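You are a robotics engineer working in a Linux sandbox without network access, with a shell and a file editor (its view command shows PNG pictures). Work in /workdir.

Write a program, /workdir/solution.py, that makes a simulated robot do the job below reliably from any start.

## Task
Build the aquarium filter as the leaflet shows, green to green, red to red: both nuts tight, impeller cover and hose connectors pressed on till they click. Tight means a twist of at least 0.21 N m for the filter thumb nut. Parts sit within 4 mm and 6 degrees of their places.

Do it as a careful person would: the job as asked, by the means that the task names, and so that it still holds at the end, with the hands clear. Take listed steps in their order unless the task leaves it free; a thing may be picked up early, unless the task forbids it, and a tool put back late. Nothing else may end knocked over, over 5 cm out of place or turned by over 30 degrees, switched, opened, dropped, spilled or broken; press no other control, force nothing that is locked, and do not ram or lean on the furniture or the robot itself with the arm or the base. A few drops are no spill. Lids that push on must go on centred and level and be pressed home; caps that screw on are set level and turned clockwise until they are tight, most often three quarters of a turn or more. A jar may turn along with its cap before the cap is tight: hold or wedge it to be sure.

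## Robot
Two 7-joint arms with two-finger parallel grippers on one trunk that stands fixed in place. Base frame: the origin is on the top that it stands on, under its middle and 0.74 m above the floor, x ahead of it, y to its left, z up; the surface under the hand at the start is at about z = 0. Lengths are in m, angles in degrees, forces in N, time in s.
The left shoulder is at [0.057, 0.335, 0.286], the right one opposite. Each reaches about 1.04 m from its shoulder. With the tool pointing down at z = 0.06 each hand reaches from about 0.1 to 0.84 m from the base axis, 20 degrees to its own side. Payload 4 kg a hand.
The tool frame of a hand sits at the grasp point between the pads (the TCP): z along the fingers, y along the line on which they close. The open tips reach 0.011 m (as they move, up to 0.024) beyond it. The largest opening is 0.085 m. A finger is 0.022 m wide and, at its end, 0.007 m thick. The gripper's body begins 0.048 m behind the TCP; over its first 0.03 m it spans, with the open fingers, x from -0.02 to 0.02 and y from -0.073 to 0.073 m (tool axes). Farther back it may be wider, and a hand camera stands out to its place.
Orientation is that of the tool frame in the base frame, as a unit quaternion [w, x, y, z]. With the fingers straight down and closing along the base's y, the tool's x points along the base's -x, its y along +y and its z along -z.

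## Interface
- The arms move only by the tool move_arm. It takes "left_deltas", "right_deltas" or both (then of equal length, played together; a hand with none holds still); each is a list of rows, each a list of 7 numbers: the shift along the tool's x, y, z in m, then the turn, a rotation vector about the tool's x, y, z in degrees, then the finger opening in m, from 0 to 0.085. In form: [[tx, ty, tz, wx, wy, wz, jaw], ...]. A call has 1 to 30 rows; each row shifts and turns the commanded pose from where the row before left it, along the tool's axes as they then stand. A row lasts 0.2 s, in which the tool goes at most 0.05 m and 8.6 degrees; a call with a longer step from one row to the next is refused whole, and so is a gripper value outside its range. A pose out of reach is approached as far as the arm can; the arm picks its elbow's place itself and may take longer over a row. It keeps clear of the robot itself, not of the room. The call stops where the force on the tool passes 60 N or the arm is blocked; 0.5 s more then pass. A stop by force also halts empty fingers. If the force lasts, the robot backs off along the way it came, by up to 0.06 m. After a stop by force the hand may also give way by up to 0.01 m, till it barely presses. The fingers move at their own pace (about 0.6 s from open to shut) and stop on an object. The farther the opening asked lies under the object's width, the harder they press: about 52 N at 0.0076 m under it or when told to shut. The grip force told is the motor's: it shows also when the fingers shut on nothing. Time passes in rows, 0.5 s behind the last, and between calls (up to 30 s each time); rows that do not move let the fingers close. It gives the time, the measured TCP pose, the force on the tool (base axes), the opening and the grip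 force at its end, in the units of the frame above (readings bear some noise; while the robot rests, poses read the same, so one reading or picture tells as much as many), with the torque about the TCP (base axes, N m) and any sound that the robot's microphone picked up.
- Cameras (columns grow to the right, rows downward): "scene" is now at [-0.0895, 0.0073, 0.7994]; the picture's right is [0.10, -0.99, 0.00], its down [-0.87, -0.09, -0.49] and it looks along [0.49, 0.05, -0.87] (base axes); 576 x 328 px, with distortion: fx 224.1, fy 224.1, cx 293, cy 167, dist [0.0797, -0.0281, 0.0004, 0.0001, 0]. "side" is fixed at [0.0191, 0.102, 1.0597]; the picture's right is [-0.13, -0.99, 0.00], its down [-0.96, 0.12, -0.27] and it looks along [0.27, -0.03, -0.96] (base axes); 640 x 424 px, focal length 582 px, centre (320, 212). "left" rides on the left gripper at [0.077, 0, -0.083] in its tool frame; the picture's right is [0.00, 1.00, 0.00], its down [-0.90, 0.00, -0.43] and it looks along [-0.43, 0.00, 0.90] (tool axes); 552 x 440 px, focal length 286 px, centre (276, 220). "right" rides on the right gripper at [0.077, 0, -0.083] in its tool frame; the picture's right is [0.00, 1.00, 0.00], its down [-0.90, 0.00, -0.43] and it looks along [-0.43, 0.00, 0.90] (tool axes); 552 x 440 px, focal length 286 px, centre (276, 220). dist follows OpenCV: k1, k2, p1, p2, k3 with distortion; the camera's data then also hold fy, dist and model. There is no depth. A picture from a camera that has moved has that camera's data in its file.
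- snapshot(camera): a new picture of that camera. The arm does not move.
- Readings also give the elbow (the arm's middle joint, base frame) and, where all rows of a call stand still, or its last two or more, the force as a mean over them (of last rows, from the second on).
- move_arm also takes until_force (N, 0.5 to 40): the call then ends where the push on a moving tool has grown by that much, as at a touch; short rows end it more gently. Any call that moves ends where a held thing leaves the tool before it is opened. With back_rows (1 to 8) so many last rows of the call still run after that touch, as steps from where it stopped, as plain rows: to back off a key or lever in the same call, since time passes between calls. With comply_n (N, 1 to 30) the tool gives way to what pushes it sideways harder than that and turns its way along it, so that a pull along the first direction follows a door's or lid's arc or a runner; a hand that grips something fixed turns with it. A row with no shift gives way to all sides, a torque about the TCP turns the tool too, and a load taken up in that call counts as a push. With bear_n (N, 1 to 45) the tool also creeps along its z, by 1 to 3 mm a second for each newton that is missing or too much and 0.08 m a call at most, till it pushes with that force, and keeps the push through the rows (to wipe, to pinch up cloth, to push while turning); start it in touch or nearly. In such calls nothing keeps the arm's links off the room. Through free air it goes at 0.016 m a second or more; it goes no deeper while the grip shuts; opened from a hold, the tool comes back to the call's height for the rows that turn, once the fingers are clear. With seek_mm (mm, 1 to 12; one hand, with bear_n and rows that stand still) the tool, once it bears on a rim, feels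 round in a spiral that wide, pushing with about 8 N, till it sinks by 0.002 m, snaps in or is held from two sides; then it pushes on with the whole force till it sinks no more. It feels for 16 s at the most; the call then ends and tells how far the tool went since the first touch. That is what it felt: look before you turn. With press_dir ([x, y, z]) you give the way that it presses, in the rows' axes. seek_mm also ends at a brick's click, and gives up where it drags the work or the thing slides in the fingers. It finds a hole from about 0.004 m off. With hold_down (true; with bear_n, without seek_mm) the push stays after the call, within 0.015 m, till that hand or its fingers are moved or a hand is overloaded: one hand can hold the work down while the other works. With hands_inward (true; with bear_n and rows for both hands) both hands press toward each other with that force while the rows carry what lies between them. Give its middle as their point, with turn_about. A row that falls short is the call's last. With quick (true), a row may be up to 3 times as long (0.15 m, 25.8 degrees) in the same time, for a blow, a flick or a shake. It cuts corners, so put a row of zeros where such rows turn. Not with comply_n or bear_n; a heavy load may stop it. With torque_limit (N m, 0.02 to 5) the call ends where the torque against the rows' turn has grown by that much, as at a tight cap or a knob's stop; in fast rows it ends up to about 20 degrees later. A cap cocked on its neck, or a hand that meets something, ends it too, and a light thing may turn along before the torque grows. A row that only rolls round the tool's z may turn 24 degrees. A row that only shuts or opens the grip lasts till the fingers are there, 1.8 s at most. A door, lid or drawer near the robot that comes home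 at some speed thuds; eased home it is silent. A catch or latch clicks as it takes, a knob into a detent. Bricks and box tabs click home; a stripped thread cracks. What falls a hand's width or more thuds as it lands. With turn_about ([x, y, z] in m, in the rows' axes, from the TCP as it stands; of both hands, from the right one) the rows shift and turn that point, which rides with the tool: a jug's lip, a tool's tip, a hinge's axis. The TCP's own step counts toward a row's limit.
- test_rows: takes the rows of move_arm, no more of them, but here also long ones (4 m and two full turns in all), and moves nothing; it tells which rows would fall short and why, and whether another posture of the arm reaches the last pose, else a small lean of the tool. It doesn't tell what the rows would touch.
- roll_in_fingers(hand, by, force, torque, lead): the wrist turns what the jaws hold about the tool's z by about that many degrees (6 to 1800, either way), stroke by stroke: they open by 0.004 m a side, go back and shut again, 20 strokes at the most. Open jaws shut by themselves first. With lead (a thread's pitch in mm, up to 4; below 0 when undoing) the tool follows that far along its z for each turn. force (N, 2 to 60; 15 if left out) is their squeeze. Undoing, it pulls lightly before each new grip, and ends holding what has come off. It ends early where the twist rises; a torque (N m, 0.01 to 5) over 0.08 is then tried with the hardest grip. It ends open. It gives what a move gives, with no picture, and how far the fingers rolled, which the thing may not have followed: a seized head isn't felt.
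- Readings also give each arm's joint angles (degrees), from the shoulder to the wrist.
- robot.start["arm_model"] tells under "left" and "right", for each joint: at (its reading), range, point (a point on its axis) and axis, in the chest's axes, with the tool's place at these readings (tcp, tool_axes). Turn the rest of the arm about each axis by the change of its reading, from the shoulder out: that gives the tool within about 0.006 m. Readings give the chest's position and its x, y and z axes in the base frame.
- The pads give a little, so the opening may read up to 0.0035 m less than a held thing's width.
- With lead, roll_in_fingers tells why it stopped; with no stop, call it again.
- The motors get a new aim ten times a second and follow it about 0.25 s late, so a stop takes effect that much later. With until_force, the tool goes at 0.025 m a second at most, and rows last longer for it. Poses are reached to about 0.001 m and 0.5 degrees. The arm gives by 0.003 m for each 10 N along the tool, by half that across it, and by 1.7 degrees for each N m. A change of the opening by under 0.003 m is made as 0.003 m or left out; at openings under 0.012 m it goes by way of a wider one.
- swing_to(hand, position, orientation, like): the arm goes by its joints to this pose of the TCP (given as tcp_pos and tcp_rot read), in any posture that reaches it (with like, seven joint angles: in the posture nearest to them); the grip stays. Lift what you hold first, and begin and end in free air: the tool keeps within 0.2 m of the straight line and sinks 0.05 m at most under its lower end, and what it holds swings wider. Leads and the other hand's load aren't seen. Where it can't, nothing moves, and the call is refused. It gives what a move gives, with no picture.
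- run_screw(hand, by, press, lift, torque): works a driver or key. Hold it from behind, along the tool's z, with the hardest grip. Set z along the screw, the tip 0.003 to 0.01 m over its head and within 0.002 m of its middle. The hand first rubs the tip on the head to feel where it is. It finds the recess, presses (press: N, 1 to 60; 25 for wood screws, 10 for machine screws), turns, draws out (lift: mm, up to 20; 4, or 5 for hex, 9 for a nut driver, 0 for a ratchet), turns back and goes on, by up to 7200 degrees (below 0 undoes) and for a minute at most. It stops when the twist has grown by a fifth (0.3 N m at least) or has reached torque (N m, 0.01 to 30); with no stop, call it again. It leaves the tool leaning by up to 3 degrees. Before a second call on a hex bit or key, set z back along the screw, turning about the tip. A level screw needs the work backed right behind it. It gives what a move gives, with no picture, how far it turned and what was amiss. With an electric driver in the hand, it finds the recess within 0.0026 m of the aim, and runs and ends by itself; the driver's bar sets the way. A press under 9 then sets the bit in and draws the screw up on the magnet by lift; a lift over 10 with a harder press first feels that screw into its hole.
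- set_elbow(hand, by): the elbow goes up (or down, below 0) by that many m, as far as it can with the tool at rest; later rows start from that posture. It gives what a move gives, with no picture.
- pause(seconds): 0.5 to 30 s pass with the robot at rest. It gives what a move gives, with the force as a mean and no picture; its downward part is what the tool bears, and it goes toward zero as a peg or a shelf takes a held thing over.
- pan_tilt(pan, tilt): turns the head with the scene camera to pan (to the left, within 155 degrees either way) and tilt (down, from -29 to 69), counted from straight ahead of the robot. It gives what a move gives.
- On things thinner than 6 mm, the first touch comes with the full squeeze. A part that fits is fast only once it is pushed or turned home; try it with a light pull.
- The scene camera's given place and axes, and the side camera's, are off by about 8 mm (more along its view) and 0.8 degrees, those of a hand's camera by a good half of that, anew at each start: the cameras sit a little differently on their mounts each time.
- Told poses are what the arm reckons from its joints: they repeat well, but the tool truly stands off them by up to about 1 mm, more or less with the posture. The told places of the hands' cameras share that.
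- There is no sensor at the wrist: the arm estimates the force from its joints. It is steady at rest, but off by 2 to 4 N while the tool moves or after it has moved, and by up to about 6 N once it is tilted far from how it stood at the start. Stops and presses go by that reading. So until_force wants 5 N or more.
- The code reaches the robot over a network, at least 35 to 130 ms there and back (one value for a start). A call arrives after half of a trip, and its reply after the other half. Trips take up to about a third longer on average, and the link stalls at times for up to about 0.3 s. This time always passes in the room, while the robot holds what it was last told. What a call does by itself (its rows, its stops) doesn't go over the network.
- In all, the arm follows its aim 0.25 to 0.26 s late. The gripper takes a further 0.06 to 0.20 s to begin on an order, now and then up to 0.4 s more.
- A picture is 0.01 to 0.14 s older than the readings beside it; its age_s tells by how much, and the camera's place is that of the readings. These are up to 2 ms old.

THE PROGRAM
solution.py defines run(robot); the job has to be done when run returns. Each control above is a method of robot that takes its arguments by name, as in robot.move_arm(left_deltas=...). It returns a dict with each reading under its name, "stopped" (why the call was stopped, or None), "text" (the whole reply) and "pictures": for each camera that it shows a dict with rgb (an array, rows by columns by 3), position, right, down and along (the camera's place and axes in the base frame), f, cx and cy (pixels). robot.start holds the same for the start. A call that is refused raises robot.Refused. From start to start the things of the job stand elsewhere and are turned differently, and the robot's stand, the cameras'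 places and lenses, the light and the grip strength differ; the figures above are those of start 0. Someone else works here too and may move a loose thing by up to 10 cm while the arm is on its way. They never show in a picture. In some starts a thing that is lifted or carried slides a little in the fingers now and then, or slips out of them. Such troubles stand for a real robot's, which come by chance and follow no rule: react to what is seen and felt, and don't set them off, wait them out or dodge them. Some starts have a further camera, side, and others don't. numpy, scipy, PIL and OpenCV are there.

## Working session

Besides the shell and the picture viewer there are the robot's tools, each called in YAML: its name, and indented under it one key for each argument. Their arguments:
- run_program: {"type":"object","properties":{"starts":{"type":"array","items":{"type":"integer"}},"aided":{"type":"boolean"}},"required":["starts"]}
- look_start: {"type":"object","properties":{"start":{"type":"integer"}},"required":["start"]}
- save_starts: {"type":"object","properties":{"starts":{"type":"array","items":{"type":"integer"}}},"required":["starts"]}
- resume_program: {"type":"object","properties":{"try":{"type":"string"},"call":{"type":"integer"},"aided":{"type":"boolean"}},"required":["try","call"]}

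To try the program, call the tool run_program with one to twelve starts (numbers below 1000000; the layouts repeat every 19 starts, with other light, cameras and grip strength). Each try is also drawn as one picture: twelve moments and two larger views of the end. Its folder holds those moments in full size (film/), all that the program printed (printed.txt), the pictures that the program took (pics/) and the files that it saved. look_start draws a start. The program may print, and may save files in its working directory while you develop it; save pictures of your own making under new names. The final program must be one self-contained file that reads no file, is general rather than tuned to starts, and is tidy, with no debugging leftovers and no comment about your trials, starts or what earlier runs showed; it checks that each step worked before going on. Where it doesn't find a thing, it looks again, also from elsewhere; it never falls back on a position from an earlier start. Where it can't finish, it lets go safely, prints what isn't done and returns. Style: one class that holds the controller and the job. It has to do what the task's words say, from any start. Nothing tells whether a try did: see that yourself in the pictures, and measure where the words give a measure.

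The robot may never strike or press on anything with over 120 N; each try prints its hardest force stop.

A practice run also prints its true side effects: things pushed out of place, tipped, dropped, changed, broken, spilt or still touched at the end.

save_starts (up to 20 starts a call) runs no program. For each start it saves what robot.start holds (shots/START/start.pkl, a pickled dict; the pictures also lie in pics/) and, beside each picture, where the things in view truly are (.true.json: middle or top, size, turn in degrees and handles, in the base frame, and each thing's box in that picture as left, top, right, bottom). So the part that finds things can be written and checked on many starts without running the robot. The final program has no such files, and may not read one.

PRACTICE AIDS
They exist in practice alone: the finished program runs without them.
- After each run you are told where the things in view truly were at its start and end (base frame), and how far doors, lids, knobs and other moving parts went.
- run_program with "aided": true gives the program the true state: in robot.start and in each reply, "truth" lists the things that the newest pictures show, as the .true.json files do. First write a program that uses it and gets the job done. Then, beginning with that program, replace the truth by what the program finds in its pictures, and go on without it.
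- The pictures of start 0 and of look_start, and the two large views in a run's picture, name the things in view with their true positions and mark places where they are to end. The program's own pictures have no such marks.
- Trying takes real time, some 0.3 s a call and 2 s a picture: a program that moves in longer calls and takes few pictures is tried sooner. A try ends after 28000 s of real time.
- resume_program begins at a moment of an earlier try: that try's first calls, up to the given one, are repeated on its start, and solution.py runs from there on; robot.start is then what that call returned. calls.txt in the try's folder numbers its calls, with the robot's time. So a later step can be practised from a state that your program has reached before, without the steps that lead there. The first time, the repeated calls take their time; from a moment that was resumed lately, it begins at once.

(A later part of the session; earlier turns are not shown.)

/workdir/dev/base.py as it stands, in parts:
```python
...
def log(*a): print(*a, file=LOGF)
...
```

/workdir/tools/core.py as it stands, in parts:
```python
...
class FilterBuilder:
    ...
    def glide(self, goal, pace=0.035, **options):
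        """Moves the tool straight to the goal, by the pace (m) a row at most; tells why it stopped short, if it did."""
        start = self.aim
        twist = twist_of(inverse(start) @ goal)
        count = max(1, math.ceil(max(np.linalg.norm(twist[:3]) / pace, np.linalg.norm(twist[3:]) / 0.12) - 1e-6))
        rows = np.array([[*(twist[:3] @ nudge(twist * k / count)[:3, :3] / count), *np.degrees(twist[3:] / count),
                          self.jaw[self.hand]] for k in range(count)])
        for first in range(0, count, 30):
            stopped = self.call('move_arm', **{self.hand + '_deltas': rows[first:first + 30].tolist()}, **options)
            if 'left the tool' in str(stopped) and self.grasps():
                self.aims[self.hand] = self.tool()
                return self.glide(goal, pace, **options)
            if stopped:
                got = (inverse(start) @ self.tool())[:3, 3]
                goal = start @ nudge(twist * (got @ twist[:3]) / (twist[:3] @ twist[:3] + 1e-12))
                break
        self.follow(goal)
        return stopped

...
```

View /workdir/view/a.png

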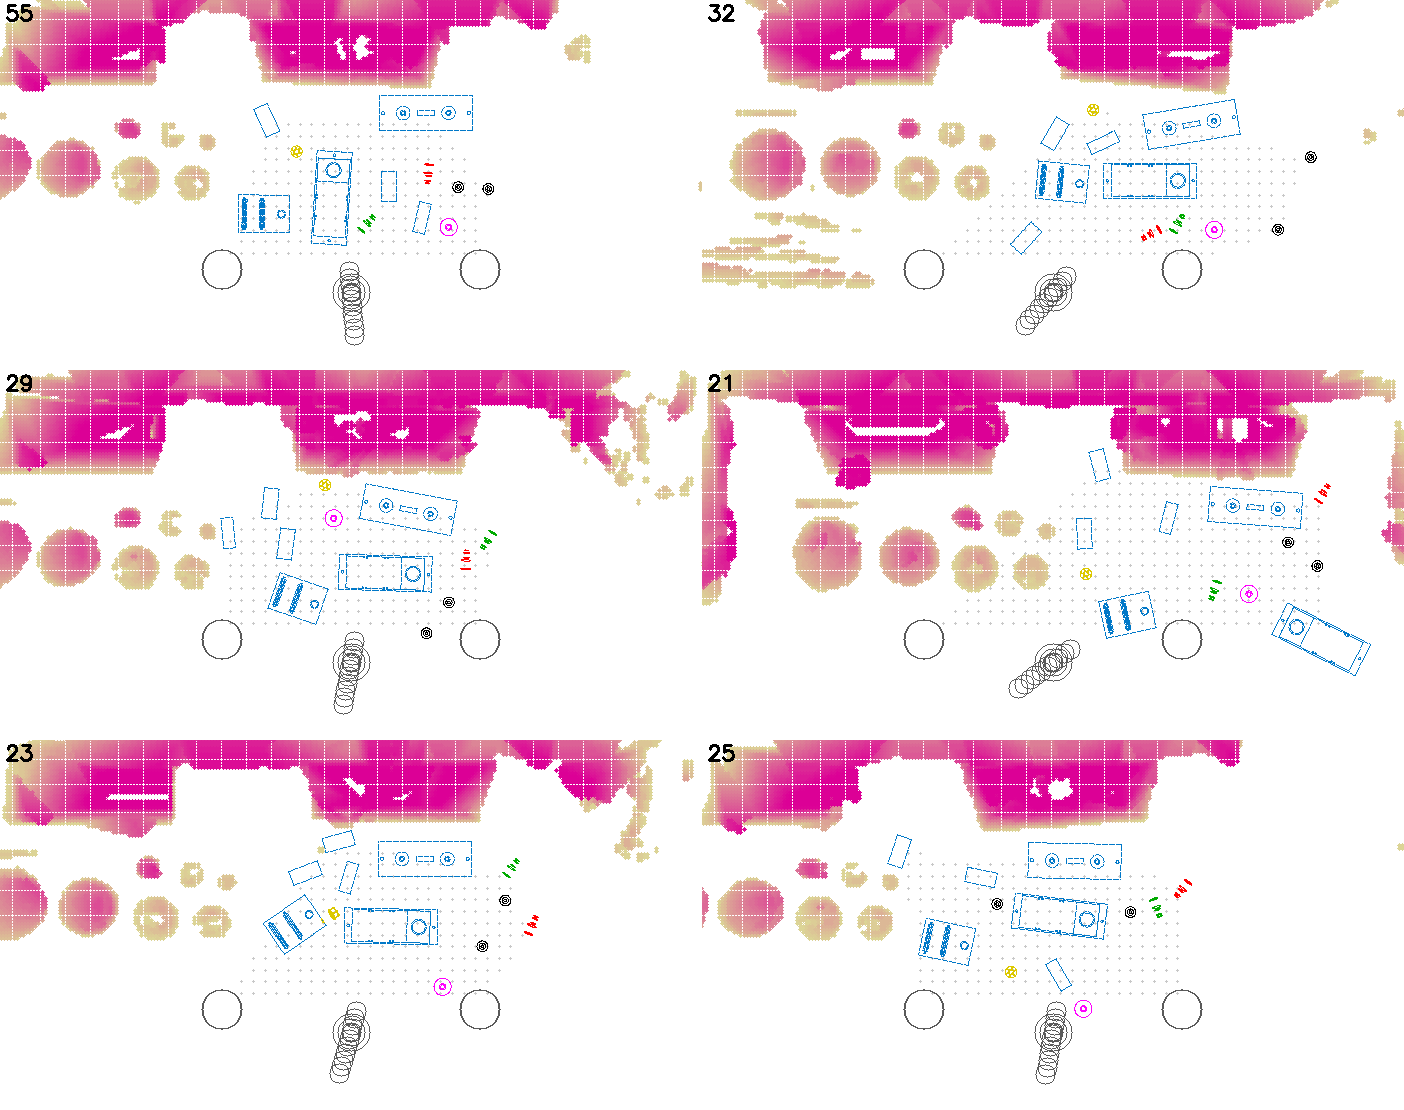

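```bash
cd /workdir; for r in runs/01[2-5]_*; do python3 - $r <<'E'
import sys,re
step=None;pick=None;out=[]
try: L=open(sys.argv[1]+'/log.txt').read().split('\n')
except: sys.exit()
for l in L:
    if l.startswith('====='): step=l[6:]; pick=False
    if 'finger' in l: pass
    if l.startswith('load'): pick=True
    if 'TRUTH' in l and not pick: out.append('  [%s] %s'%(step,l.strip()[6:120]))
if out: print(sys.argv[1]); print('\n'.join(out[:5]))
E
done | head -70
```

```text
runs/012_start34
  [impeller #58] #64 filter impeller now [0.128, 0.23, 0.017] -69.0 67 was [0.192, 0.27, 0.022]
  [impeller #58] #65 filter impeller now [0.116, 0.214, 0.012] -73.0 76 was [0.128, 0.23, 0.017]
runs/013_start32
  [None] #2 impeller cover now [0.28, -0.499, 0.211] -133.0 0 was [0.285, -0.32, 0.21]
  [None] #20 impeller cover now [0.339, -0.4, 0.028] -148.0 58 was [0.28, -0.499, 0.211]
runs/015_start40
  [cover #90] #96 impeller cover now [0.123, -0.467, 0.017] 57.0 0 was [0.176, -0.503, 0.017]
  [cover #90] #97 impeller cover now [0.113, -0.46, 0.017] 56.0 0 was [0.123, -0.467, 0.017]
  [blue foam #264] #279 blue filter foam now [0.509, -0.12, 0.045] 103.0 0 was [0.505, -0.119, 0.045]
runs/015_start55
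  [make_room #58] #71 filter case now [0.276, 0.028, 0.06] -4.0 0 was [0.242, 0.049, 0.06]
```

```bash
cd /workdir && for s in 43 40 44; do echo == $s; awk '/===== red connector/{f=1} f' runs/015_start$s/log.txt | grep -B4 -A3 "bear_n" | sed "s/'press_dir': \[[^]]*\], //; s/move_arm //" | cut -c1-250 | head -44; done; grep -h "hose connector" runs/015_start4[034]/*.txt | grep -v TRUTH | cut -c1-200 | tail -8
```

```text
== 43
   #541 t1305 l {'rows': 1, 'sum': [-0.8, -0.2, 4.8, -0.0, 0.3, -0.0], 'jaw': 9.0} -> [199.2, -87.1, 169.3] F [-0.4, 1.8, -0.3] M [-0.09, -0.11, -0.13] gap 15.7 32N   
   at (-0.06 0.06 15.28 | 0.20 -0.09 0.13)
   #542 t1308 l {'until_force': 6, 'rows': 12, 'sum': [0.0, -0.0, 11.3, 0.0, 0.0, 0.0], 'jaw': 9.0} -> [199.4, -87.5, 165.0] F [-3.1, 0.9, 0.0] M [0.14, -0.44, -0.11] gap 15.7 32N STOP stopped in row 10 (left hand): the force on the tool changed by a
   at (-0.55 -0.15 10.98 | 0.12 -0.00 0.04)
   #543 t1325 l {'bear_n': 8, 'seek_mm': 2.5, 'rows': 5, 'sum': [0.0, 0.0, 0.0, 0.0, 0.0, 0.0], 'jaw': 9.0} -> [199.2, -88.9, 160.2] F [2.4, 3.5, 7.6] M [-0.14, -0.24, -0.2] gap 15.7 33N  the left tool went since the first touch: [-0.0002, -0.0016, -
   #544 t1326 l {'rows': 1, 'sum': [0.0, -0.0, -2.3, 0.0, 0.0, 0.0], 'jaw': 9.0} -> [199.0, -88.8, 160.2] F [2.1, 0.5, 2.1] M [-0.07, -0.21, 0.08] gap 15.7 32N   
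   at (-1.90 -0.05 6.18 | -0.44 0.11 -0.93)
   #545 t1328 l {'until_force': 6, 'rows': 7, 'sum': [-0.0, 0.0, 6.2, 0.0, 0.0, 0.0], 'jaw': 9.0} -> [198.9, -88.8, 160.2] F [1.5, 1.7, 1.2] M [-0.05, -0.12, -0.06] gap 15.7 32N STOP stopped in row 5 (left hand): the force on the tool changed by as m
   #546 t1330 l {'bear_n': 14, 'rows': 5, 'sum': [0.0, 0.0, 0.0, 0.0, 0.0, 0.0], 'jaw': 9.0} -> [198.8, -88.8, 160.2] F [1.9, 4.3, 14.3] M [0.14, -0.21, -0.06] gap 15.7 32N   
   #547 t1331 l {'bear_n': 24, 'rows': 5, 'sum': [0.0, 0.0, 0.0, 0.0, 0.0, 0.0], 'jaw': 9.0} -> [198.5, -90.8, 158.9] F [0.1, 4.7, 24.1] M [0.01, -0.46, -0.08] gap 15.4 32N   
   #548 t1333 l {'bear_n': 34, 'rows': 5, 'sum': [0.0, 0.0, 0.0, 0.0, 0.0, 0.0], 'jaw': 9.0} -> [198.4, -92.1, 157.8] F [1.2, 5.2, 32.8] M [0.03, -0.25, -0.15] gap 15.4 32N   
   #549 t1335 l {'bear_n': 45, 'rows': 5, 'sum': [0.0, 0.0, 0.0, 0.0, 0.0, 0.0], 'jaw': 9.0} -> [198.9, -91.8, 154.6] F [-0.5, 9.6, 45.4] M [0.22, -0.28, -0.14] gap 15.4 32N  heard: snap {'heard': 'snap'}
   #550 t1336 l {'rows': 1, 'sum': [0.2, -0.2, -13.6, 0.0, 0.0, 0.0], 'jaw': 9.0} -> [198.8, -91.7, 154.6] F [2.1, 3.3, 19.0] M [-0.21, -0.37, -0.2] gap 15.4 32N   
   #551 t1337 l {'rows': 1, 'sum': [0.1, -0.0, -5.7, 0.0, 0.0, 0.0], 'jaw': 9.0} -> [198.7, -91.6, 154.6] F [2.8, -1.2, 8.5] M [-0.28, -0.47, -0.18] gap 15.4 33N   
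   #552 t1338 l {'rows': 1, 'sum': [0.0, -0.0, -2.5, 0.0, 0.0, 0.0], 'jaw': 9.0} -> [198.7, -91.7, 154.6] F [3.1, -1.4, 2.7] M [-0.34, -0.51, -0.19] gap 15.4 33N   
--
   #637 t1491 l {'rows': 1, 'sum': [-0.4, -0.1, 4.1, 0.0, -0.1, -0.1], 'jaw': 9.0} -> [182.7, 30.4, 169.1] F [-2.2, 1.4, 0.6] M [-0.09, -0.3, -0.05] gap 15.7 32N   
   at (0.64 -0.28 16.06 | 0.05 0.22 -0.01)
   #638 t1493 l {'until_force': 6, 'rows': 13, 'sum': [-0.3, 0.0, 12.1, 0.0, 0.0, 0.0], 'jaw': 9.0} -> [182.5, 29.6, 167.3] F [0.7, 3.4, 0.2] M [-0.41, 0.19, -0.19] gap 15.7 32N STOP stopped in row 6 (left hand): the force on the tool changed by as m
   at (0.12 0.36 14.27 | 0.05 0.22 -0.01)
   #639 t1510 l {'bear_n': 8, 'seek_mm': 2.5, 'rows': 5, 'sum': [0.0, 0.0, 0.0, 0.0, 0.0, 0.0], 'jaw': 9.0} -> [184.2, 28.6, 160.0] F [-0.7, 4.0, 11.9] M [-0.11, 0.11, 0.11] gap 15.4 32N  the left tool went since the first touch: [0.0016, -0.0011, -0
   #640 t1511 l {'rows': 1, 'sum': [0.0, -0.0, -3.6, 0.0, 0.0, 0.0], 'jaw': 9.0} -> [184.2, 28.6, 160.0] F [-0.6, 2.4, 2.5] M [-0.18, -0.11, -0.13] gap 15.4 31N   
   at (-1.02 -0.56 6.93 | -0.16 -0.65 0.10)
   #641 t1513 l {'until_force': 6, 'rows': 7, 'sum': [-0.1, 0.0, 6.9, 0.0, 0.0, 0.0], 'jaw': 9.0} -> [184.2, 28.6, 160.0] F [-0.8, 2.4, 2.5] M [-0.2, -0.14, -0.06] gap 15.4 31N STOP stopped in row 4 (left hand): the force on the tool changed by as mu
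   #642 t1514 l {'bear_n': 14, 'rows': 5, 'sum': [0.0, 0.0, 0.0, 0.0, 0.0, 0.0], 'jaw': 9.0} -> [184.2, 28.6, 160.0] F [-1.9, 5.4, 14.4] M [-0.12, -0.08, -0.03] gap 15.4 32N   
   #643 t1516 l {'bear_n': 24, 'rows': 5, 'sum': [0.0, 0.0, 0.0, 0.0, 0.0, 0.0], 'jaw': 9.0} -> [185.4, 26.7, 158.7] F [-0.8, 3.6, 21.1] M [-0.09, -0.19, -0.06] gap 15.4 32N   
   #644 t1518 l {'bear_n': 34, 'rows': 5, 'sum': [0.0, 0.0, 0.0, 0.0, 0.0, 0.0], 'jaw': 9.0} -> [186.1, 25.8, 157.7] F [-1.5, 4.5, 34.9] M [0.15, -0.11, 0.0] gap 15.4 32N   
   #645 t1520 l {'bear_n': 45, 'rows': 5, 'sum': [0.0, 0.0, 0.0, 0.0, 0.0, 0.0], 'jaw': 9.0} -> [185.8, 26.0, 154.1] F [-1.4, 9.4, 45.3] M [-0.19, 0.09, -0.04] gap 15.4 32N  heard: snap {'heard': 'snap'}
   #646 t1521 l {'rows': 1, 'sum': [0.4, -0.1, -13.6, 0.0, 0.0, 0.0], 'jaw': 9.0} -> [185.7, 26.8, 154.3] F [0.3, 0.7, 13.6] M [-0.21, -0.27, -0.1] gap 15.4 32N   
   #647 t1522 l {'rows': 1, 'sum': [0.1, -0.0, -4.1, 0.0, 0.0, 0.0], 'jaw': 9.0} -> [185.7, 26.8, 154.3] F [1.1, -1.1, 3.8] M [-0.32, -0.29, -0.11] gap 15.4 32N   
   at (-3.86 -0.51 1.26 | 0.05 -0.04 0.51)
== 40
   #689 t1618 r {'rows': 1, 'sum': [-1.1, -0.2, 5.0, -0.0, 0.6, -0.0], 'jaw': 9.0} -> [84.8, -633.9, 170.0] F [1.3, 0.3, -2.0] M [-0.2, 0.22, 0.12] gap 15.1 33N   
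   at (0.42 0.26 16.10 | -0.12 0.13 -0.32)
   #690 t1620 r {'until_force': 6, 'rows': 13, 'sum': [-0.3, 0.0, 12.1, 0.0, 0.0, 0.0], 'jaw': 9.0} -> [85.2, -633.9, 167.3] F [-0.3, -1.3, -1.7] M [0.18, 0.12, 0.01] gap 15.1 34N STOP stopped in row 7 (right hand): the force on the tool changed by a
   at (0.22 -0.07 13.39 | -0.12 0.13 -0.22)
   #691 t1638 r {'bear_n': 8, 'seek_mm': 2.5, 'rows': 5, 'sum': [0.0, 0.0, 0.0, 0.0, 0.0, 0.0], 'jaw': 9.0} -> [87.1, -634.1, 159.3] F [-0.9, -0.8, 6.8] M [-0.25, 0.21, -0.18] gap 15.1 33N  the right tool went since the first touch: [0.0019, -0.0001,
   #692 t1639 r {'rows': 1, 'sum': [0.0, 0.0, -2.0, 0.0, 0.0, 0.0], 'jaw': 9.0} -> [87.0, -634.1, 159.2] F [-0.2, -2.3, 1.9] M [-0.31, 0.12, 0.0] gap 15.1 33N   
   at (-0.61 -0.75 5.28 | 0.71 -0.20 -1.25)
   #693 t1640 r {'until_force': 6, 'rows': 6, 'sum': [-0.1, -0.1, 5.3, 0.0, 0.0, 0.0], 'jaw': 9.0} -> [87.0, -634.1, 159.2] F [-1.5, -2.0, -0.1] M [-0.33, 0.1, -0.07] gap 15.1 33N STOP stopped in row 4 (right hand): the force on the tool changed by a
   #694 t1642 r {'bear_n': 14, 'rows': 5, 'sum': [0.0, 0.0, 0.0, 0.0, 0.0, 0.0], 'jaw': 9.0} -> [86.9, -634.1, 159.2] F [-0.1, 0.4, 14.3] M [-0.18, 0.1, -0.1] gap 15.1 34N   
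   #695 t1644 r {'bear_n': 24, 'rows': 5, 'sum': [0.0, 0.0, 0.0, 0.0, 0.0, 0.0], 'jaw': 9.0} -> [87.2, -635.1, 157.7] F [-0.2, 2.0, 23.3] M [-0.24, 0.31, -0.09] gap 15.1 33N   
   #696 t1646 r {'bear_n': 34, 'rows': 5, 'sum': [0.0, 0.0, 0.0, 0.0, 0.0, 0.0], 'jaw': 9.0} -> [87.1, -635.7, 153.6] F [-0.8, 3.0, 35.1] M [0.14, 0.14, 0.12] gap 15.1 33N  heard: snap {'heard': 'snap'}
   #697 t1647 r {'rows': 1, 'sum': [0.3, 0.1, -10.5, 0.0, 0.0, 0.0], 'jaw': 9.0} -> [87.2, -635.7, 153.6] F [-0.3, -3.3, 8.1] M [-0.04, -0.02, 0.18] gap 15.1 33N   
   #698 t1648 r {'rows': 1, 'sum': [0.1, 0.0, -2.4, 0.0, 0.0, 0.0], 'jaw': 9.0} -> [87.2, -635.6, 153.6] F [-0.3, -4.8, 3.0] M [-0.08, -0.02, 0.16] gap 15.1 34N   
   at (-2.23 -0.14 -0.31 | 0.65 0.16 -1.41)
--
   #988 t2292 r {'rows': 1, 'sum': [-0.9, 0.1, 4.5, 0.0, 0.4, 0.0], 'jaw': 9.0} -> [33.3, -737.5, 169.7] F [-0.6, -0.9, -2.4] M [-0.04, -0.21, 0.06] gap 15.1 34N   
   at (-0.03 -0.15 15.53 | 0.18 -0.04 -0.34)
   #989 t2294 r {'until_force': 6, 'rows': 12, 'sum': [-0.1, 0.0, 11.5, 0.0, 0.0, 0.0], 'jaw': 9.0} -> [33.1, -737.8, 168.0] F [-1.6, 0.8, -0.5] M [0.0, -0.21, 0.12] gap 15.1 34N STOP stopped in row 6 (right hand): the force on the tool changed by as
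   at (-0.24 0.13 13.83 | 0.26 -0.12 -0.18)
   #990 t2299 r {'bear_n': 8, 'seek_mm': 2.5, 'rows': 5, 'sum': [0.0, 0.0, 0.0, 0.0, 0.0, 0.0], 'jaw': 9.0} -> [33.9, -740.6, 162.8] F [1.7, -0.4, -0.2] M [-0.08, 0.47, 0.11] gap 15.1 34N STOP the right tool went since the first touch: [0.0005, -0.00
   at (-2.81 -1.33 8.61 | -0.72 -0.42 0.14)
SETBACK #990 the green connector catches on the rim
   #991 t2301 pause r {'seconds': 1.0} -> [33.9, -740.6, 162.8] F [1.5, -0.5, -1.0] M [-0.07, 0.47, 0.11] gap 15.1 34N   
--
   #1043 t2414 r {'rows': 1, 'sum': [-1.2, -0.1, 4.8, -0.0, 0.4, 0.0], 'jaw': 9.0} -> [33.9, -737.7, 169.3] F [1.0, 0.1, 0.6] M [-0.1, 0.12, 0.07] gap 15.1 33N   
   at (-0.07 -0.56 15.81 | 0.03 -0.30 0.23)
   #1044 t2416 r {'until_force': 6, 'rows': 12, 'sum': [-0.2, 0.0, 11.8, 0.0, 0.0, 0.0], 'jaw': 9.0} -> [33.2, -737.5, 167.4] F [0.5, 0.4, 0.9] M [-0.07, 0.06, 0.1] gap 15.1 33N STOP stopped in row 7 (right hand): the force on the tool changed by as 
   at (0.17 0.13 13.91 | 0.03 -0.30 0.23)
   #1045 t2433 r {'bear_n': 8, 'seek_mm': 2.5, 'rows': 5, 'sum': [0.0, 0.0, 0.0, 0.0, 0.0, 0.0], 'jaw': 9.0} -> [34.4, -740.2, 157.3] F [-0.7, 0.7, 7.7] M [-0.32, 0.26, 0.09] gap 15.1 33N  the right tool went since the first touch: [0.0012, -0.0026, 
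   #1046 t2434 r {'rows': 1, 'sum': [0.0, 0.0, -2.3, 0.0, 0.0, 0.0], 'jaw': 9.0} -> [34.4, -740.1, 157.3] F [-0.9, -0.1, 1.2] M [-0.37, 0.18, -0.08] gap 15.1 33N   
   at (-2.30 -0.91 3.79 | 0.02 -0.47 -0.18)
   #1047 t2436 r {'until_force': 6, 'rows': 4, 'sum': [-0.0, -0.0, 3.8, 0.0, 0.0, 0.0], 'jaw': 9.0} -> [34.5, -740.0, 157.3] F [0.0, 0.5, -0.6] M [-0.34, 0.19, 0.01] gap 15.1 33N STOP stopped in row 4 (right hand): the force on the tool changed by as
   #1048 t2438 r {'bear_n': 14, 'rows': 5, 'sum': [0.0, 0.0, 0.0, 0.0, 0.0, 0.0], 'jaw': 9.0} -> [34.5, -739.8, 155.4] F [-0.5, 2.7, 13.4] M [-0.05, 0.14, 0.1] gap 15.1 33N  heard: snap {'heard': 'snap'}
   #1049 t2439 r {'rows': 1, 'sum': [0.0, 0.0, -4.0, 0.0, 0.0, 0.0], 'jaw': 9.0} -> [34.4, -739.9, 155.4] F [-0.2, 0.4, 5.0] M [-0.27, 0.19, 0.08] gap 15.1 33N   
   at (-2.15 -0.85 1.89 | 0.11 -0.39 -0.09)
   TRUTH #1050 green hose connector now [0.034, -0.739, 0.131] -22.0 1 was [0.25, -0.679, 0.024]
== 44
```

```bash
cd /workdir && for s in 39 40 42 43 44 47 50 53 55 56 57 79; do echo == $s $(awk '/===== lid/{f=1} /===== nut/{f=0} f' runs/015_start$s/log.txt | grep "^pick" | head -1| cut -c1-40); awk '/===== lid/{f=1} /===== nut/{f=0} f' runs/015_start$s/log.txt | grep "track case\|SETBACK" | cut -c1-170 | head -4; done; grep -h "track case" runs/015_*/log.txt | awk '{print $8}' | sort -n | awk '{a[NR]=$1} END{for(i=1;i<=20;i++) printf "%s ", a[int(i*NR/100)+1]; print a[int(NR/2)]}'
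```

```text
== 39 pick lid left lean 0 fits True cost 1.2
track case score 0.65 fill 0.98 n 324 (0.19 0.43 -0.50 | -0.00 -0.02 0.02) [291.6 63.7 -0.7 yaw -89.3 tilt 0.3] ERR 0.5 -1.0 -0.7 tilt 0/0
track case score 0.70 fill 0.97 n 291 (0.01 -0.31 -0.42 | 0.01 -0.01 -0.05) [291.3 63.7 -1.1 yaw -89.4 tilt 0.3] ERR 0.2 -1.0 -1.1 tilt 0/0
track case score 0.78 fill 0.75 n 140 (0.07 0.16 0.00 | -0.02 0.01 0.02) [291.5 63.7 -1.1 yaw -89.4 tilt 0.3] ERR 0.4 -1.1 -1.1 tilt 0/0
== 40 pick lid right lean 0 fits True cost 1.6
track case score 0.70 fill 0.92 n 347 (-0.02 -1.24 -0.25 | -0.03 -0.03 0.06) [59.9 -688.3 -0.9 yaw 63.7 tilt 0.2] ERR 0.9 -1.1 -0.9 tilt 0/0
track case score 0.69 fill 0.96 n 322 (-0.03 0.13 -0.27 | -0.02 -0.03 -0.04) [59.7 -688.3 -1.2 yaw 63.7 tilt 0.2] ERR 0.7 -1.1 -1.2 tilt 0/0
track case score 0.80 fill 0.93 n 137 (0.42 -0.02 0.22 | -0.02 -0.00 0.02) [59.9 -687.9 -0.9 yaw 63.7 tilt 0.2] ERR 0.9 -0.7 -0.9 tilt 0/0
== 42
== 43 pick lid right lean 0 fits True cost 1.5
track case score 0.76 fill 0.98 n 332 (-0.45 -0.47 -0.13 | -0.01 -0.02 -0.02) [192.0 -30.7 0.1 yaw -82.0 tilt 0.2] ERR 0.0 -0.5 0.1 tilt 0/0
track case score 0.72 fill 0.98 n 315 (0.01 -0.08 -0.19 | 0.00 -0.01 0.00) [191.9 -30.7 -0.1 yaw -82.0 tilt 0.2] ERR -0.1 -0.5 -0.1 tilt 0/0
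track case score 0.84 fill 0.75 n 141 (0.28 -0.36 -0.05 | -0.04 0.01 -0.02) [191.6 -31.0 -0.1 yaw -82.1 tilt 0.2] ERR -0.3 -0.8 -0.1 tilt 0/0
== 44
== 47 pick lid left lean 0 fits True cost 1.4
track case score 0.69 fill 0.98 n 336 (-0.06 0.90 -1.01 | 0.03 -0.02 0.13) [299.4 -121.1 -0.5 yaw -79.6 tilt 0.1] ERR 0.4 -0.2 -0.5 tilt 0/0
track case score 0.65 fill 0.97 n 327 (-0.11 -0.14 -0.25 | 0.04 -0.01 0.05) [299.2 -121.0 -0.8 yaw -79.6 tilt 0.1] ERR 0.2 -0.1 -0.8 tilt 0/0
track case score 0.65 fill 0.75 n 138 (0.08 0.11 0.24 | 0.02 -0.01 -0.12) [299.4 -121.1 -0.5 yaw -79.7 tilt 0.1] ERR 0.3 -0.2 -0.5 tilt 0/0
== 50 pick lid right lean 0 fits True cost 1.6
track case score 0.76 fill 0.98 n 333 (-0.07 -0.15 -0.21 | -0.06 -0.01 0.29) [209.5 21.8 -0.9 yaw 21.9 tilt 0.1] ERR 0.3 -0.1 -0.9 tilt 0/0
track case score 0.75 fill 0.97 n 319 (0.10 0.25 0.11 | -0.04 -0.01 0.03) [209.5 22.1 -0.8 yaw 22.0 tilt 0.2] ERR 0.3 0.2 -0.8 tilt 0/0
== 53 pick lid left lean 0 fits True cost 1.2
track case score 0.66 fill 0.98 n 314 (-0.49 0.27 -0.42 | 0.03 -0.02 0.10) [248.8 -21.8 -0.6 yaw -96.3 tilt 0.0] ERR -0.2 0.2 -0.6 tilt 0/0
track case score 0.70 fill 0.97 n 296 (0.34 -0.18 -0.50 | 0.01 -0.01 0.02) [248.6 -22.2 -1.1 yaw -96.3 tilt 0.1] ERR -0.5 -0.1 -1.1 tilt 0/0
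track case score 0.72 fill 0.75 n 136 (-0.32 0.24 0.50 | -0.04 -0.00 -0.03) [248.9 -21.9 -0.6 yaw -96.4 tilt 0.0] ERR -0.1 0.1 -0.6 tilt 0/0
== 55 pick lid left lean 15 fits True cost 2.4
track case score 0.61 fill 0.99 n 473 (-0.03 0.11 -0.42 | 0.07 -0.00 -0.03) [276.9 29.1 -0.7 yaw -3.9 tilt 0.4] ERR 0.6 1.1 -0.7 tilt 0/0
track case score 0.59 fill 0.98 n 409 (0.14 0.26 -0.33 | 0.06 -0.00 0.02) [277.1 29.4 -1.0 yaw -3.9 tilt 0.4] ERR 0.7 1.3 -1.0 tilt 0/0
track case score 0.68 fill 0.94 n 156 (-0.01 -0.10 -0.01 | 0.00 0.02 0.02) [277.1 29.3 -1.0 yaw -3.8 tilt 0.4] ERR 0.7 1.2 -1.0 tilt 0/0
== 56 pick lid right lean 0 fits True cost 1.7
track case score 0.76 fill 0.98 n 339 (0.13 -0.22 -0.24 | 0.05 -0.02 0.06) [279.8 -29.7 -0.6 yaw -82.1 tilt 0.1] ERR -0.1 0.3 -0.6 tilt 0/0
track case score 0.78 fill 0.97 n 316 (0.06 0.01 -0.43 | 0.01 -0.01 -0.10) [279.8 -29.8 -1.1 yaw -82.2 tilt 0.1] ERR -0.1 0.3 -1.1 tilt 0/0
track case score 0.81 fill 0.88 n 174 (0.12 0.01 0.44 | -0.02 0.00 -0.11) [279.9 -29.9 -0.6 yaw -82.3 tilt 0.1] ERR -0.0 0.1 -0.6 tilt 0/0
== 57 pick lid left lean 0 fits True cost 1.4
SETBACK #305 stopped in row 4 (left hand): the held thing left the tool; the commanded pose is now the measured one
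SETBACK #334 the lid is out of the fingers
track case score 0.72 fill 0.75 n 176 (0.15 -0.75 0.07 | 0.05 0.00 -0.01) [309.2 70.9 -0.0 yaw -89.2 tilt 0.1] ERR 0.2 0.8 -0.0 tilt 0/0
track case score 0.70 fill 0.75 n 83 (-0.01 0.64 0.01 | 0.00 0.00 0.14) [309.9 71.0 -0.0 yaw -89.1 tilt 0.1] ERR 0.8 0.8 -0.0 tilt 0/0
== 79 pick lid right lean 15 fits True cost 2.
track case score 0.00 fill 0.75 n 0 (0.00 0.00 0.00 | 0.00 0.00 0.00) [220.3 60.7 -0.0 yaw -26.7 tilt 0.1] ERR -0.7 -0.1 -0.0 tilt 0/0
SETBACK #305 the case is not where it was
track case score 0.00 fill 0.75 n 0 (0.00 0.00 0.00 | 0.00 0.00 0.00) [220.6 61.4 -0.0 yaw -26.2 tilt 0.1] ERR -0.4 0.5 -0.0 tilt 0/0
SETBACK #322 the case is not where it was
0 0 83 136 140 174 206 231 250 266 281 290 296 299 301 304 309 315 319 322 430
```

```bash
cd /workdir && grep -n "STOP" runs/015_start79/log.txt | tail -4 | cut -c1-300; tail -12 runs/015_start79/log.txt | cut -c1-260; echo; awk '/===== lid/{f=1} /===== nut/{f=0} f' runs/015_start57/log.txt | grep -v "snap\|pause" | sed "s/move_arm //; s/M \[[^]]*\]//" | cut -c1-230 | sed -n 8,40p
```

```text
193:   #147 t282 move_arm r {'until_force': 6, 'rows': 8, 'sum': [-1.6, 0.0, 6.1, 0.0, 0.0, 0.0], 'jaw': 77.0} -> [223.6, 60.4, 92.3] F [-1.1, 0.6, 1.6] M [-0.1, -0.15, -0.11] gap 80.2 17N STOP stopped in row 8 (right hand): the force on the tool changed by as much as was asked 
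242:   #179 t326 move_arm r {'until_force': 6, 'rows': 9, 'sum': [-1.8, -0.0, 6.6, 0.0, 0.0, 0.0], 'jaw': 77.0} -> [176.9, 83.3, 92.3] F [-3.0, 1.0, 3.0] M [-0.16, -0.25, -0.1] gap 80.2 16N STOP stopped in row 8 (right hand): the force on the tool changed by as much as was asked 
608:   #448 t872 move_arm r {'rows': 3, 'sum': [-20.8, 0.1, 77.5, 0.0, 0.0, -0.0], 'jaw': 36.0} -> [227.5, 67.9, 156.0] F [-2.4, -1.0, 3.5] M [-0.09, -0.09, -0.14] gap 44.1 44N STOP stops so far: 1, the hardest at 60 N | stopped in row 3 (right hand): the force on the tool passed its limit at 60 N (
   #442 t860 swing_to r {'position': [0.219, 0.058, 0.24]} -> [218.5, 57.9, 239.8] F [-1.9, -0.3, -1.0] M [0.07, -0.15, -0.13] gap 44.1 44N   
   #443 t861 move_arm r {'rows': 1, 'sum': [-3.1, -0.5, 16.3, 0.0, 0.0, -0.0], 'jaw': 36.0} -> [217.8, 58.6, 223.1] F [-2.1, -0.6, -1.2] M [0.15, -0.17, -0.13] gap 44.1 44N   
   #444 t863 pause r {'seconds': 0.5} -> [217.9, 58.6, 223.5] F [-2.0, -0.6, -1.3] M [0.16, -0.17, -0.13] gap 44.1 44N   
   #445 snap right
load lid score 0.64 fill 0.99 n 415 tries 1 change (-0.95 -0.13 6.63 | -0.10 2.70 -0.03) ERR 0.4 -0.0 0.5 tilt 3/3
track case score 0.00 fill 0.75 n 0 (0.00 0.00 0.00 | 0.00 0.00 0.00) [220.8 61.5 -0.0 yaw -26.1 tilt 0.3] ERR -0.4 0.7 -0.0 tilt 0/0
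SETBACK #445 the case is not where it was
   #446 t865 pause r {'seconds': 1.0} -> [217.9, 58.6, 223.5] F [-2.1, -0.7, -1.2] M [0.17, -0.17, -0.12] gap 44.1 44N   
set down [218.0 72.6 5.6 yaw 35.9 tilt 6.7]
   #447 t870 swing_to r {'position': [0.226, 0.063, 0.2]} -> [225.2, 62.4, 199.7] F [-1.3, -1.1, -1.8] M [0.22, -0.1, -0.21] gap 44.1 44N   
   #448 t872 move_arm r {'rows': 3, 'sum': [-20.8, 0.1, 77.5, 0.0, 0.0, -0.0], 'jaw': 36.0} -> [227.5, 67.9, 156.0] F [-2.4, -1.0, 3.5] M [-0.09, -0.09, -0.14] gap 44.1 44N STOP stops so far: 1, the hardest at 60 N | stopped in row 3 (right hand): the force on
END ['lid #305: the case is not where it was', 'lid #322: the case is not where it was', 'lid #339: the case is not where it was', 'lid #359: the case is not where it was', 'lid #377: the case is not where it was', 'lid #394: the case is not where it was', 'li

track lid score 0.72 fill 0.96 n 434 (-0.25 0.22 0.04 | -0.01 -0.06 0.08) [440.6 -37.3 0.4 yaw 99.9 tilt 0.1] ERR 0.6 0.6 0.2 tilt 0/0
   #299 t520 l {'rows': 1, 'sum': [0.2, -0.3, 3.0, -0.1, -0.0, -0.1], 'jaw': 61.0} -> [440.4, -37.3, 82.5] F [-0.5, 0.0, -0.8]  gap 61.1 0N   
   #300 t522 l {'until_force': 8, 'rows': 6, 'sum': [-0.0, -0.0, 22.0, 0.0, 0.0, 0.0], 'jaw': 61.0} -> [440.3, -37.4, 59.8] F [-0.5, -0.1, -1.9]  gap 61.1 0N   
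   #301 t524 l {'rows': 1, 'sum': [0.0, 0.0, 0.0, 0.0, 0.0, 0.0], 'jaw': 36.0} -> [440.3, -37.4, 60.0] F [-1.3, 0.8, -2.2]  gap 44.0 51N   
   #302 t525 l {'rows': 3, 'sum': [0.0, 0.0, -30.0, 0.0, 0.0, 0.0], 'jaw': 36.0} -> [440.9, -37.2, 90.8] F [-0.1, 1.8, -3.3]  gap 44.0 51N   
load lid score 0.73 fill 0.93 n 376 tries 1 change (-0.35 0.04 -0.55 | -0.07 -0.31 0.10) ERR 1.3 1.3 0.3 tilt 0/0
   #305 t527 l {'rows': 4, 'sum': [0.0, 0.2, -109.3, 0.0, 0.0, 0.0], 'jaw': 36.0} -> [440.7, -37.8, 193.0] F [0.9, -0.7, -0.7]  gap 36.5 0N STOP stopped in row 4 (left hand): the held thing left the tool; the commanded pose is now
SETBACK #305 stopped in row 4 (left hand): the held thing left the tool; the commanded pose is now the measured one
   TRUTH #307 filter lid now [0.445, -0.035, 0.028] 103.0 0 was [0.44, -0.038, 0.028]
   #307 t530 l {'until_force': 7, 'rows': 2, 'sum': [0.0, -0.0, -7.1, 0.0, 0.0, 0.0], 'jaw': 36.0} -> [440.7, -37.9, 200.7] F [1.0, -0.4, -0.7]  gap 36.5 0N   
   #308 t531 l {'rows': 1, 'sum': [0.0, 0.0, 0.0, 0.0, 0.0, 0.0], 'jaw': 85.0} -> [440.7, -37.9, 200.4] F [1.0, -0.4, -0.7]  gap 85.1 0N   
   #309 t533 swing_to l {'position': [0.401, -0.038, 0.32]} -> [400.7, -38.1, 320.8] F [0.0, 0.8, -0.6]  gap 85.1 0N   
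   #312 t544 swing_to l {'position': [0.481, -0.038, 0.32]} -> [481.8, -37.7, 320.0] F [0.2, 0.9, -2.0]  gap 85.1 0N   
   #315 t550 swing_to l {'position': [0.441, -0.078, 0.32]} -> [441.3, -78.4, 319.7] F [1.5, 0.1, -2.7]  gap 85.1 0N   
   #318 t560 swing_to l {'position': [0.441, 0.002, 0.32]} -> [441.4, 2.6, 319.9] F [-0.3, -1.4, -0.6]  gap 85.1 0N   
stock 7s lid [445.9 -33.7 0.0 yaw 102.6 tilt 0.0];
pick lid right lean 0 fits True cost 2.1 cpu 70
   #321 t577 swing_to l {'position': [0.25, 0.7, 0.42]} -> [250.0, 699.7, 420.1] F [0.5, -0.3, -0.8]  gap 85.1 0N   
   #322 t585 swing_to r {'position': [0.446, -0.034, 0.28]} -> [445.7, -34.0, 280.1] F [0.9, -0.8, -2.0]  gap 85.1 0N   
   #323 t587 r {'rows': 5, 'sum': [0.0, -0.0, 149.7, -0.0, 0.0, -0.0], 'jaw': 61.0} -> [445.8, -34.1, 130.2] F [0.3, -1.4, -1.9]  gap 61.1 0N   
track lid score 0.68 fill 0.97 n 468 (-0.04 0.61 0.51 | 0.02 -0.05 0.11) [445.3 -33.9 0.5 yaw 102.7 tilt 0.1] ERR 0.3 1.1 0.3 tilt 0/0
   #326 t589 r {'rows': 2, 'sum': [0.6, -0.1, 44.5, -0.0, 0.0, -0.1], 'jaw': 61.0} -> [445.5, -33.8, 86.3] F [-0.6, -0.5, -1.2]  gap 61.1 0N   
track lid score 0.65 fill 0.96 n 448 (-0.16 0.42 0.15 | 0.02 -0.06 0.02) [444.9 -34.1 0.7 yaw 102.7 tilt 0.1] ERR -0.1 0.8 0.4 tilt 0/0
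   #329 t592 r {'rows': 1, 'sum': [0.4, -0.2, 2.9, -0.1, 0.0, -0.0], 'jaw': 61.0} -> [445.0, -33.8, 83.4] F [-0.8, -0.5, -1.6]  gap 61.1 0N   
   #330 t594 r {'until_force': 8, 'rows': 6, 'sum': [-0.0, -0.0, 22.0, 0.0, 0.0, 0.0], 'jaw': 61.0} -> [444.8, -34.2, 60.8] F [0.4, -0.3, -0.5]  gap 61.1 0N   
   #331 t595 r {'rows': 1, 'sum': [0.0, 0.0, 0.0, 0.0, 0.0, 0.0], 'jaw': 36.0} -> [444.5, -34.2, 60.8] F [0.2, 0.0, -1.4]  gap 44.0 51N   
   #332 t596 r {'rows': 3, 'sum': [0.0, 0.1, -30.0, 0.0, 0.0, 0.0], 'jaw': 36.0} -> [445.3, -34.3, 91.6] F [-0.3, 1.9, -1.7]  gap 44.5 0N   
SETBACK #334 the lid is out of the fingers
   #336 t600 r {'until_force': 7, 'rows': 28, 'sum': [-0.0, 0.2, -108.8, 0.0, 0.0, 0.0], 'jaw': 36.0} -> [444.8, -34.7, 91.4] F [-0.1, 1.6, -1.4]  gap 36.5 0N STOP stopped in row 1 (right hand): the held thing left the tool; the c
   #337 t601 r {'rows': 1, 'sum': [0.0, 0.0, 0.0, 0.0, 0.0, 0.0], 'jaw': 85.0} -> [445.0, -34.5, 91.1] F [-0.8, 2.0, -0.7]  gap 85.1 0N   
   #338 t603 r {'rows': 4, 'sum': [-0.0, 0.2, -108.6, 0.0, 0.0, 0.0], 'jaw': 85.0} -> [444.5, -35.2, 199.9] F [0.7, -0.1, -0.5]  gap 85.1 0N   
   #339 t604 swing_to r {'position': [0.405, -0.034, 0.32]} -> [404.5, -34.1, 320.9] F [0.2, 0.3, -1.9]  gap 85.1 0N   
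   #342 t615 swing_to r {'position': [0.485, -0.034, 0.32]} -> [484.7, -34.1, 319.9] F [-0.8, -1.5, -1.5]  gap 85.1 0N   
```

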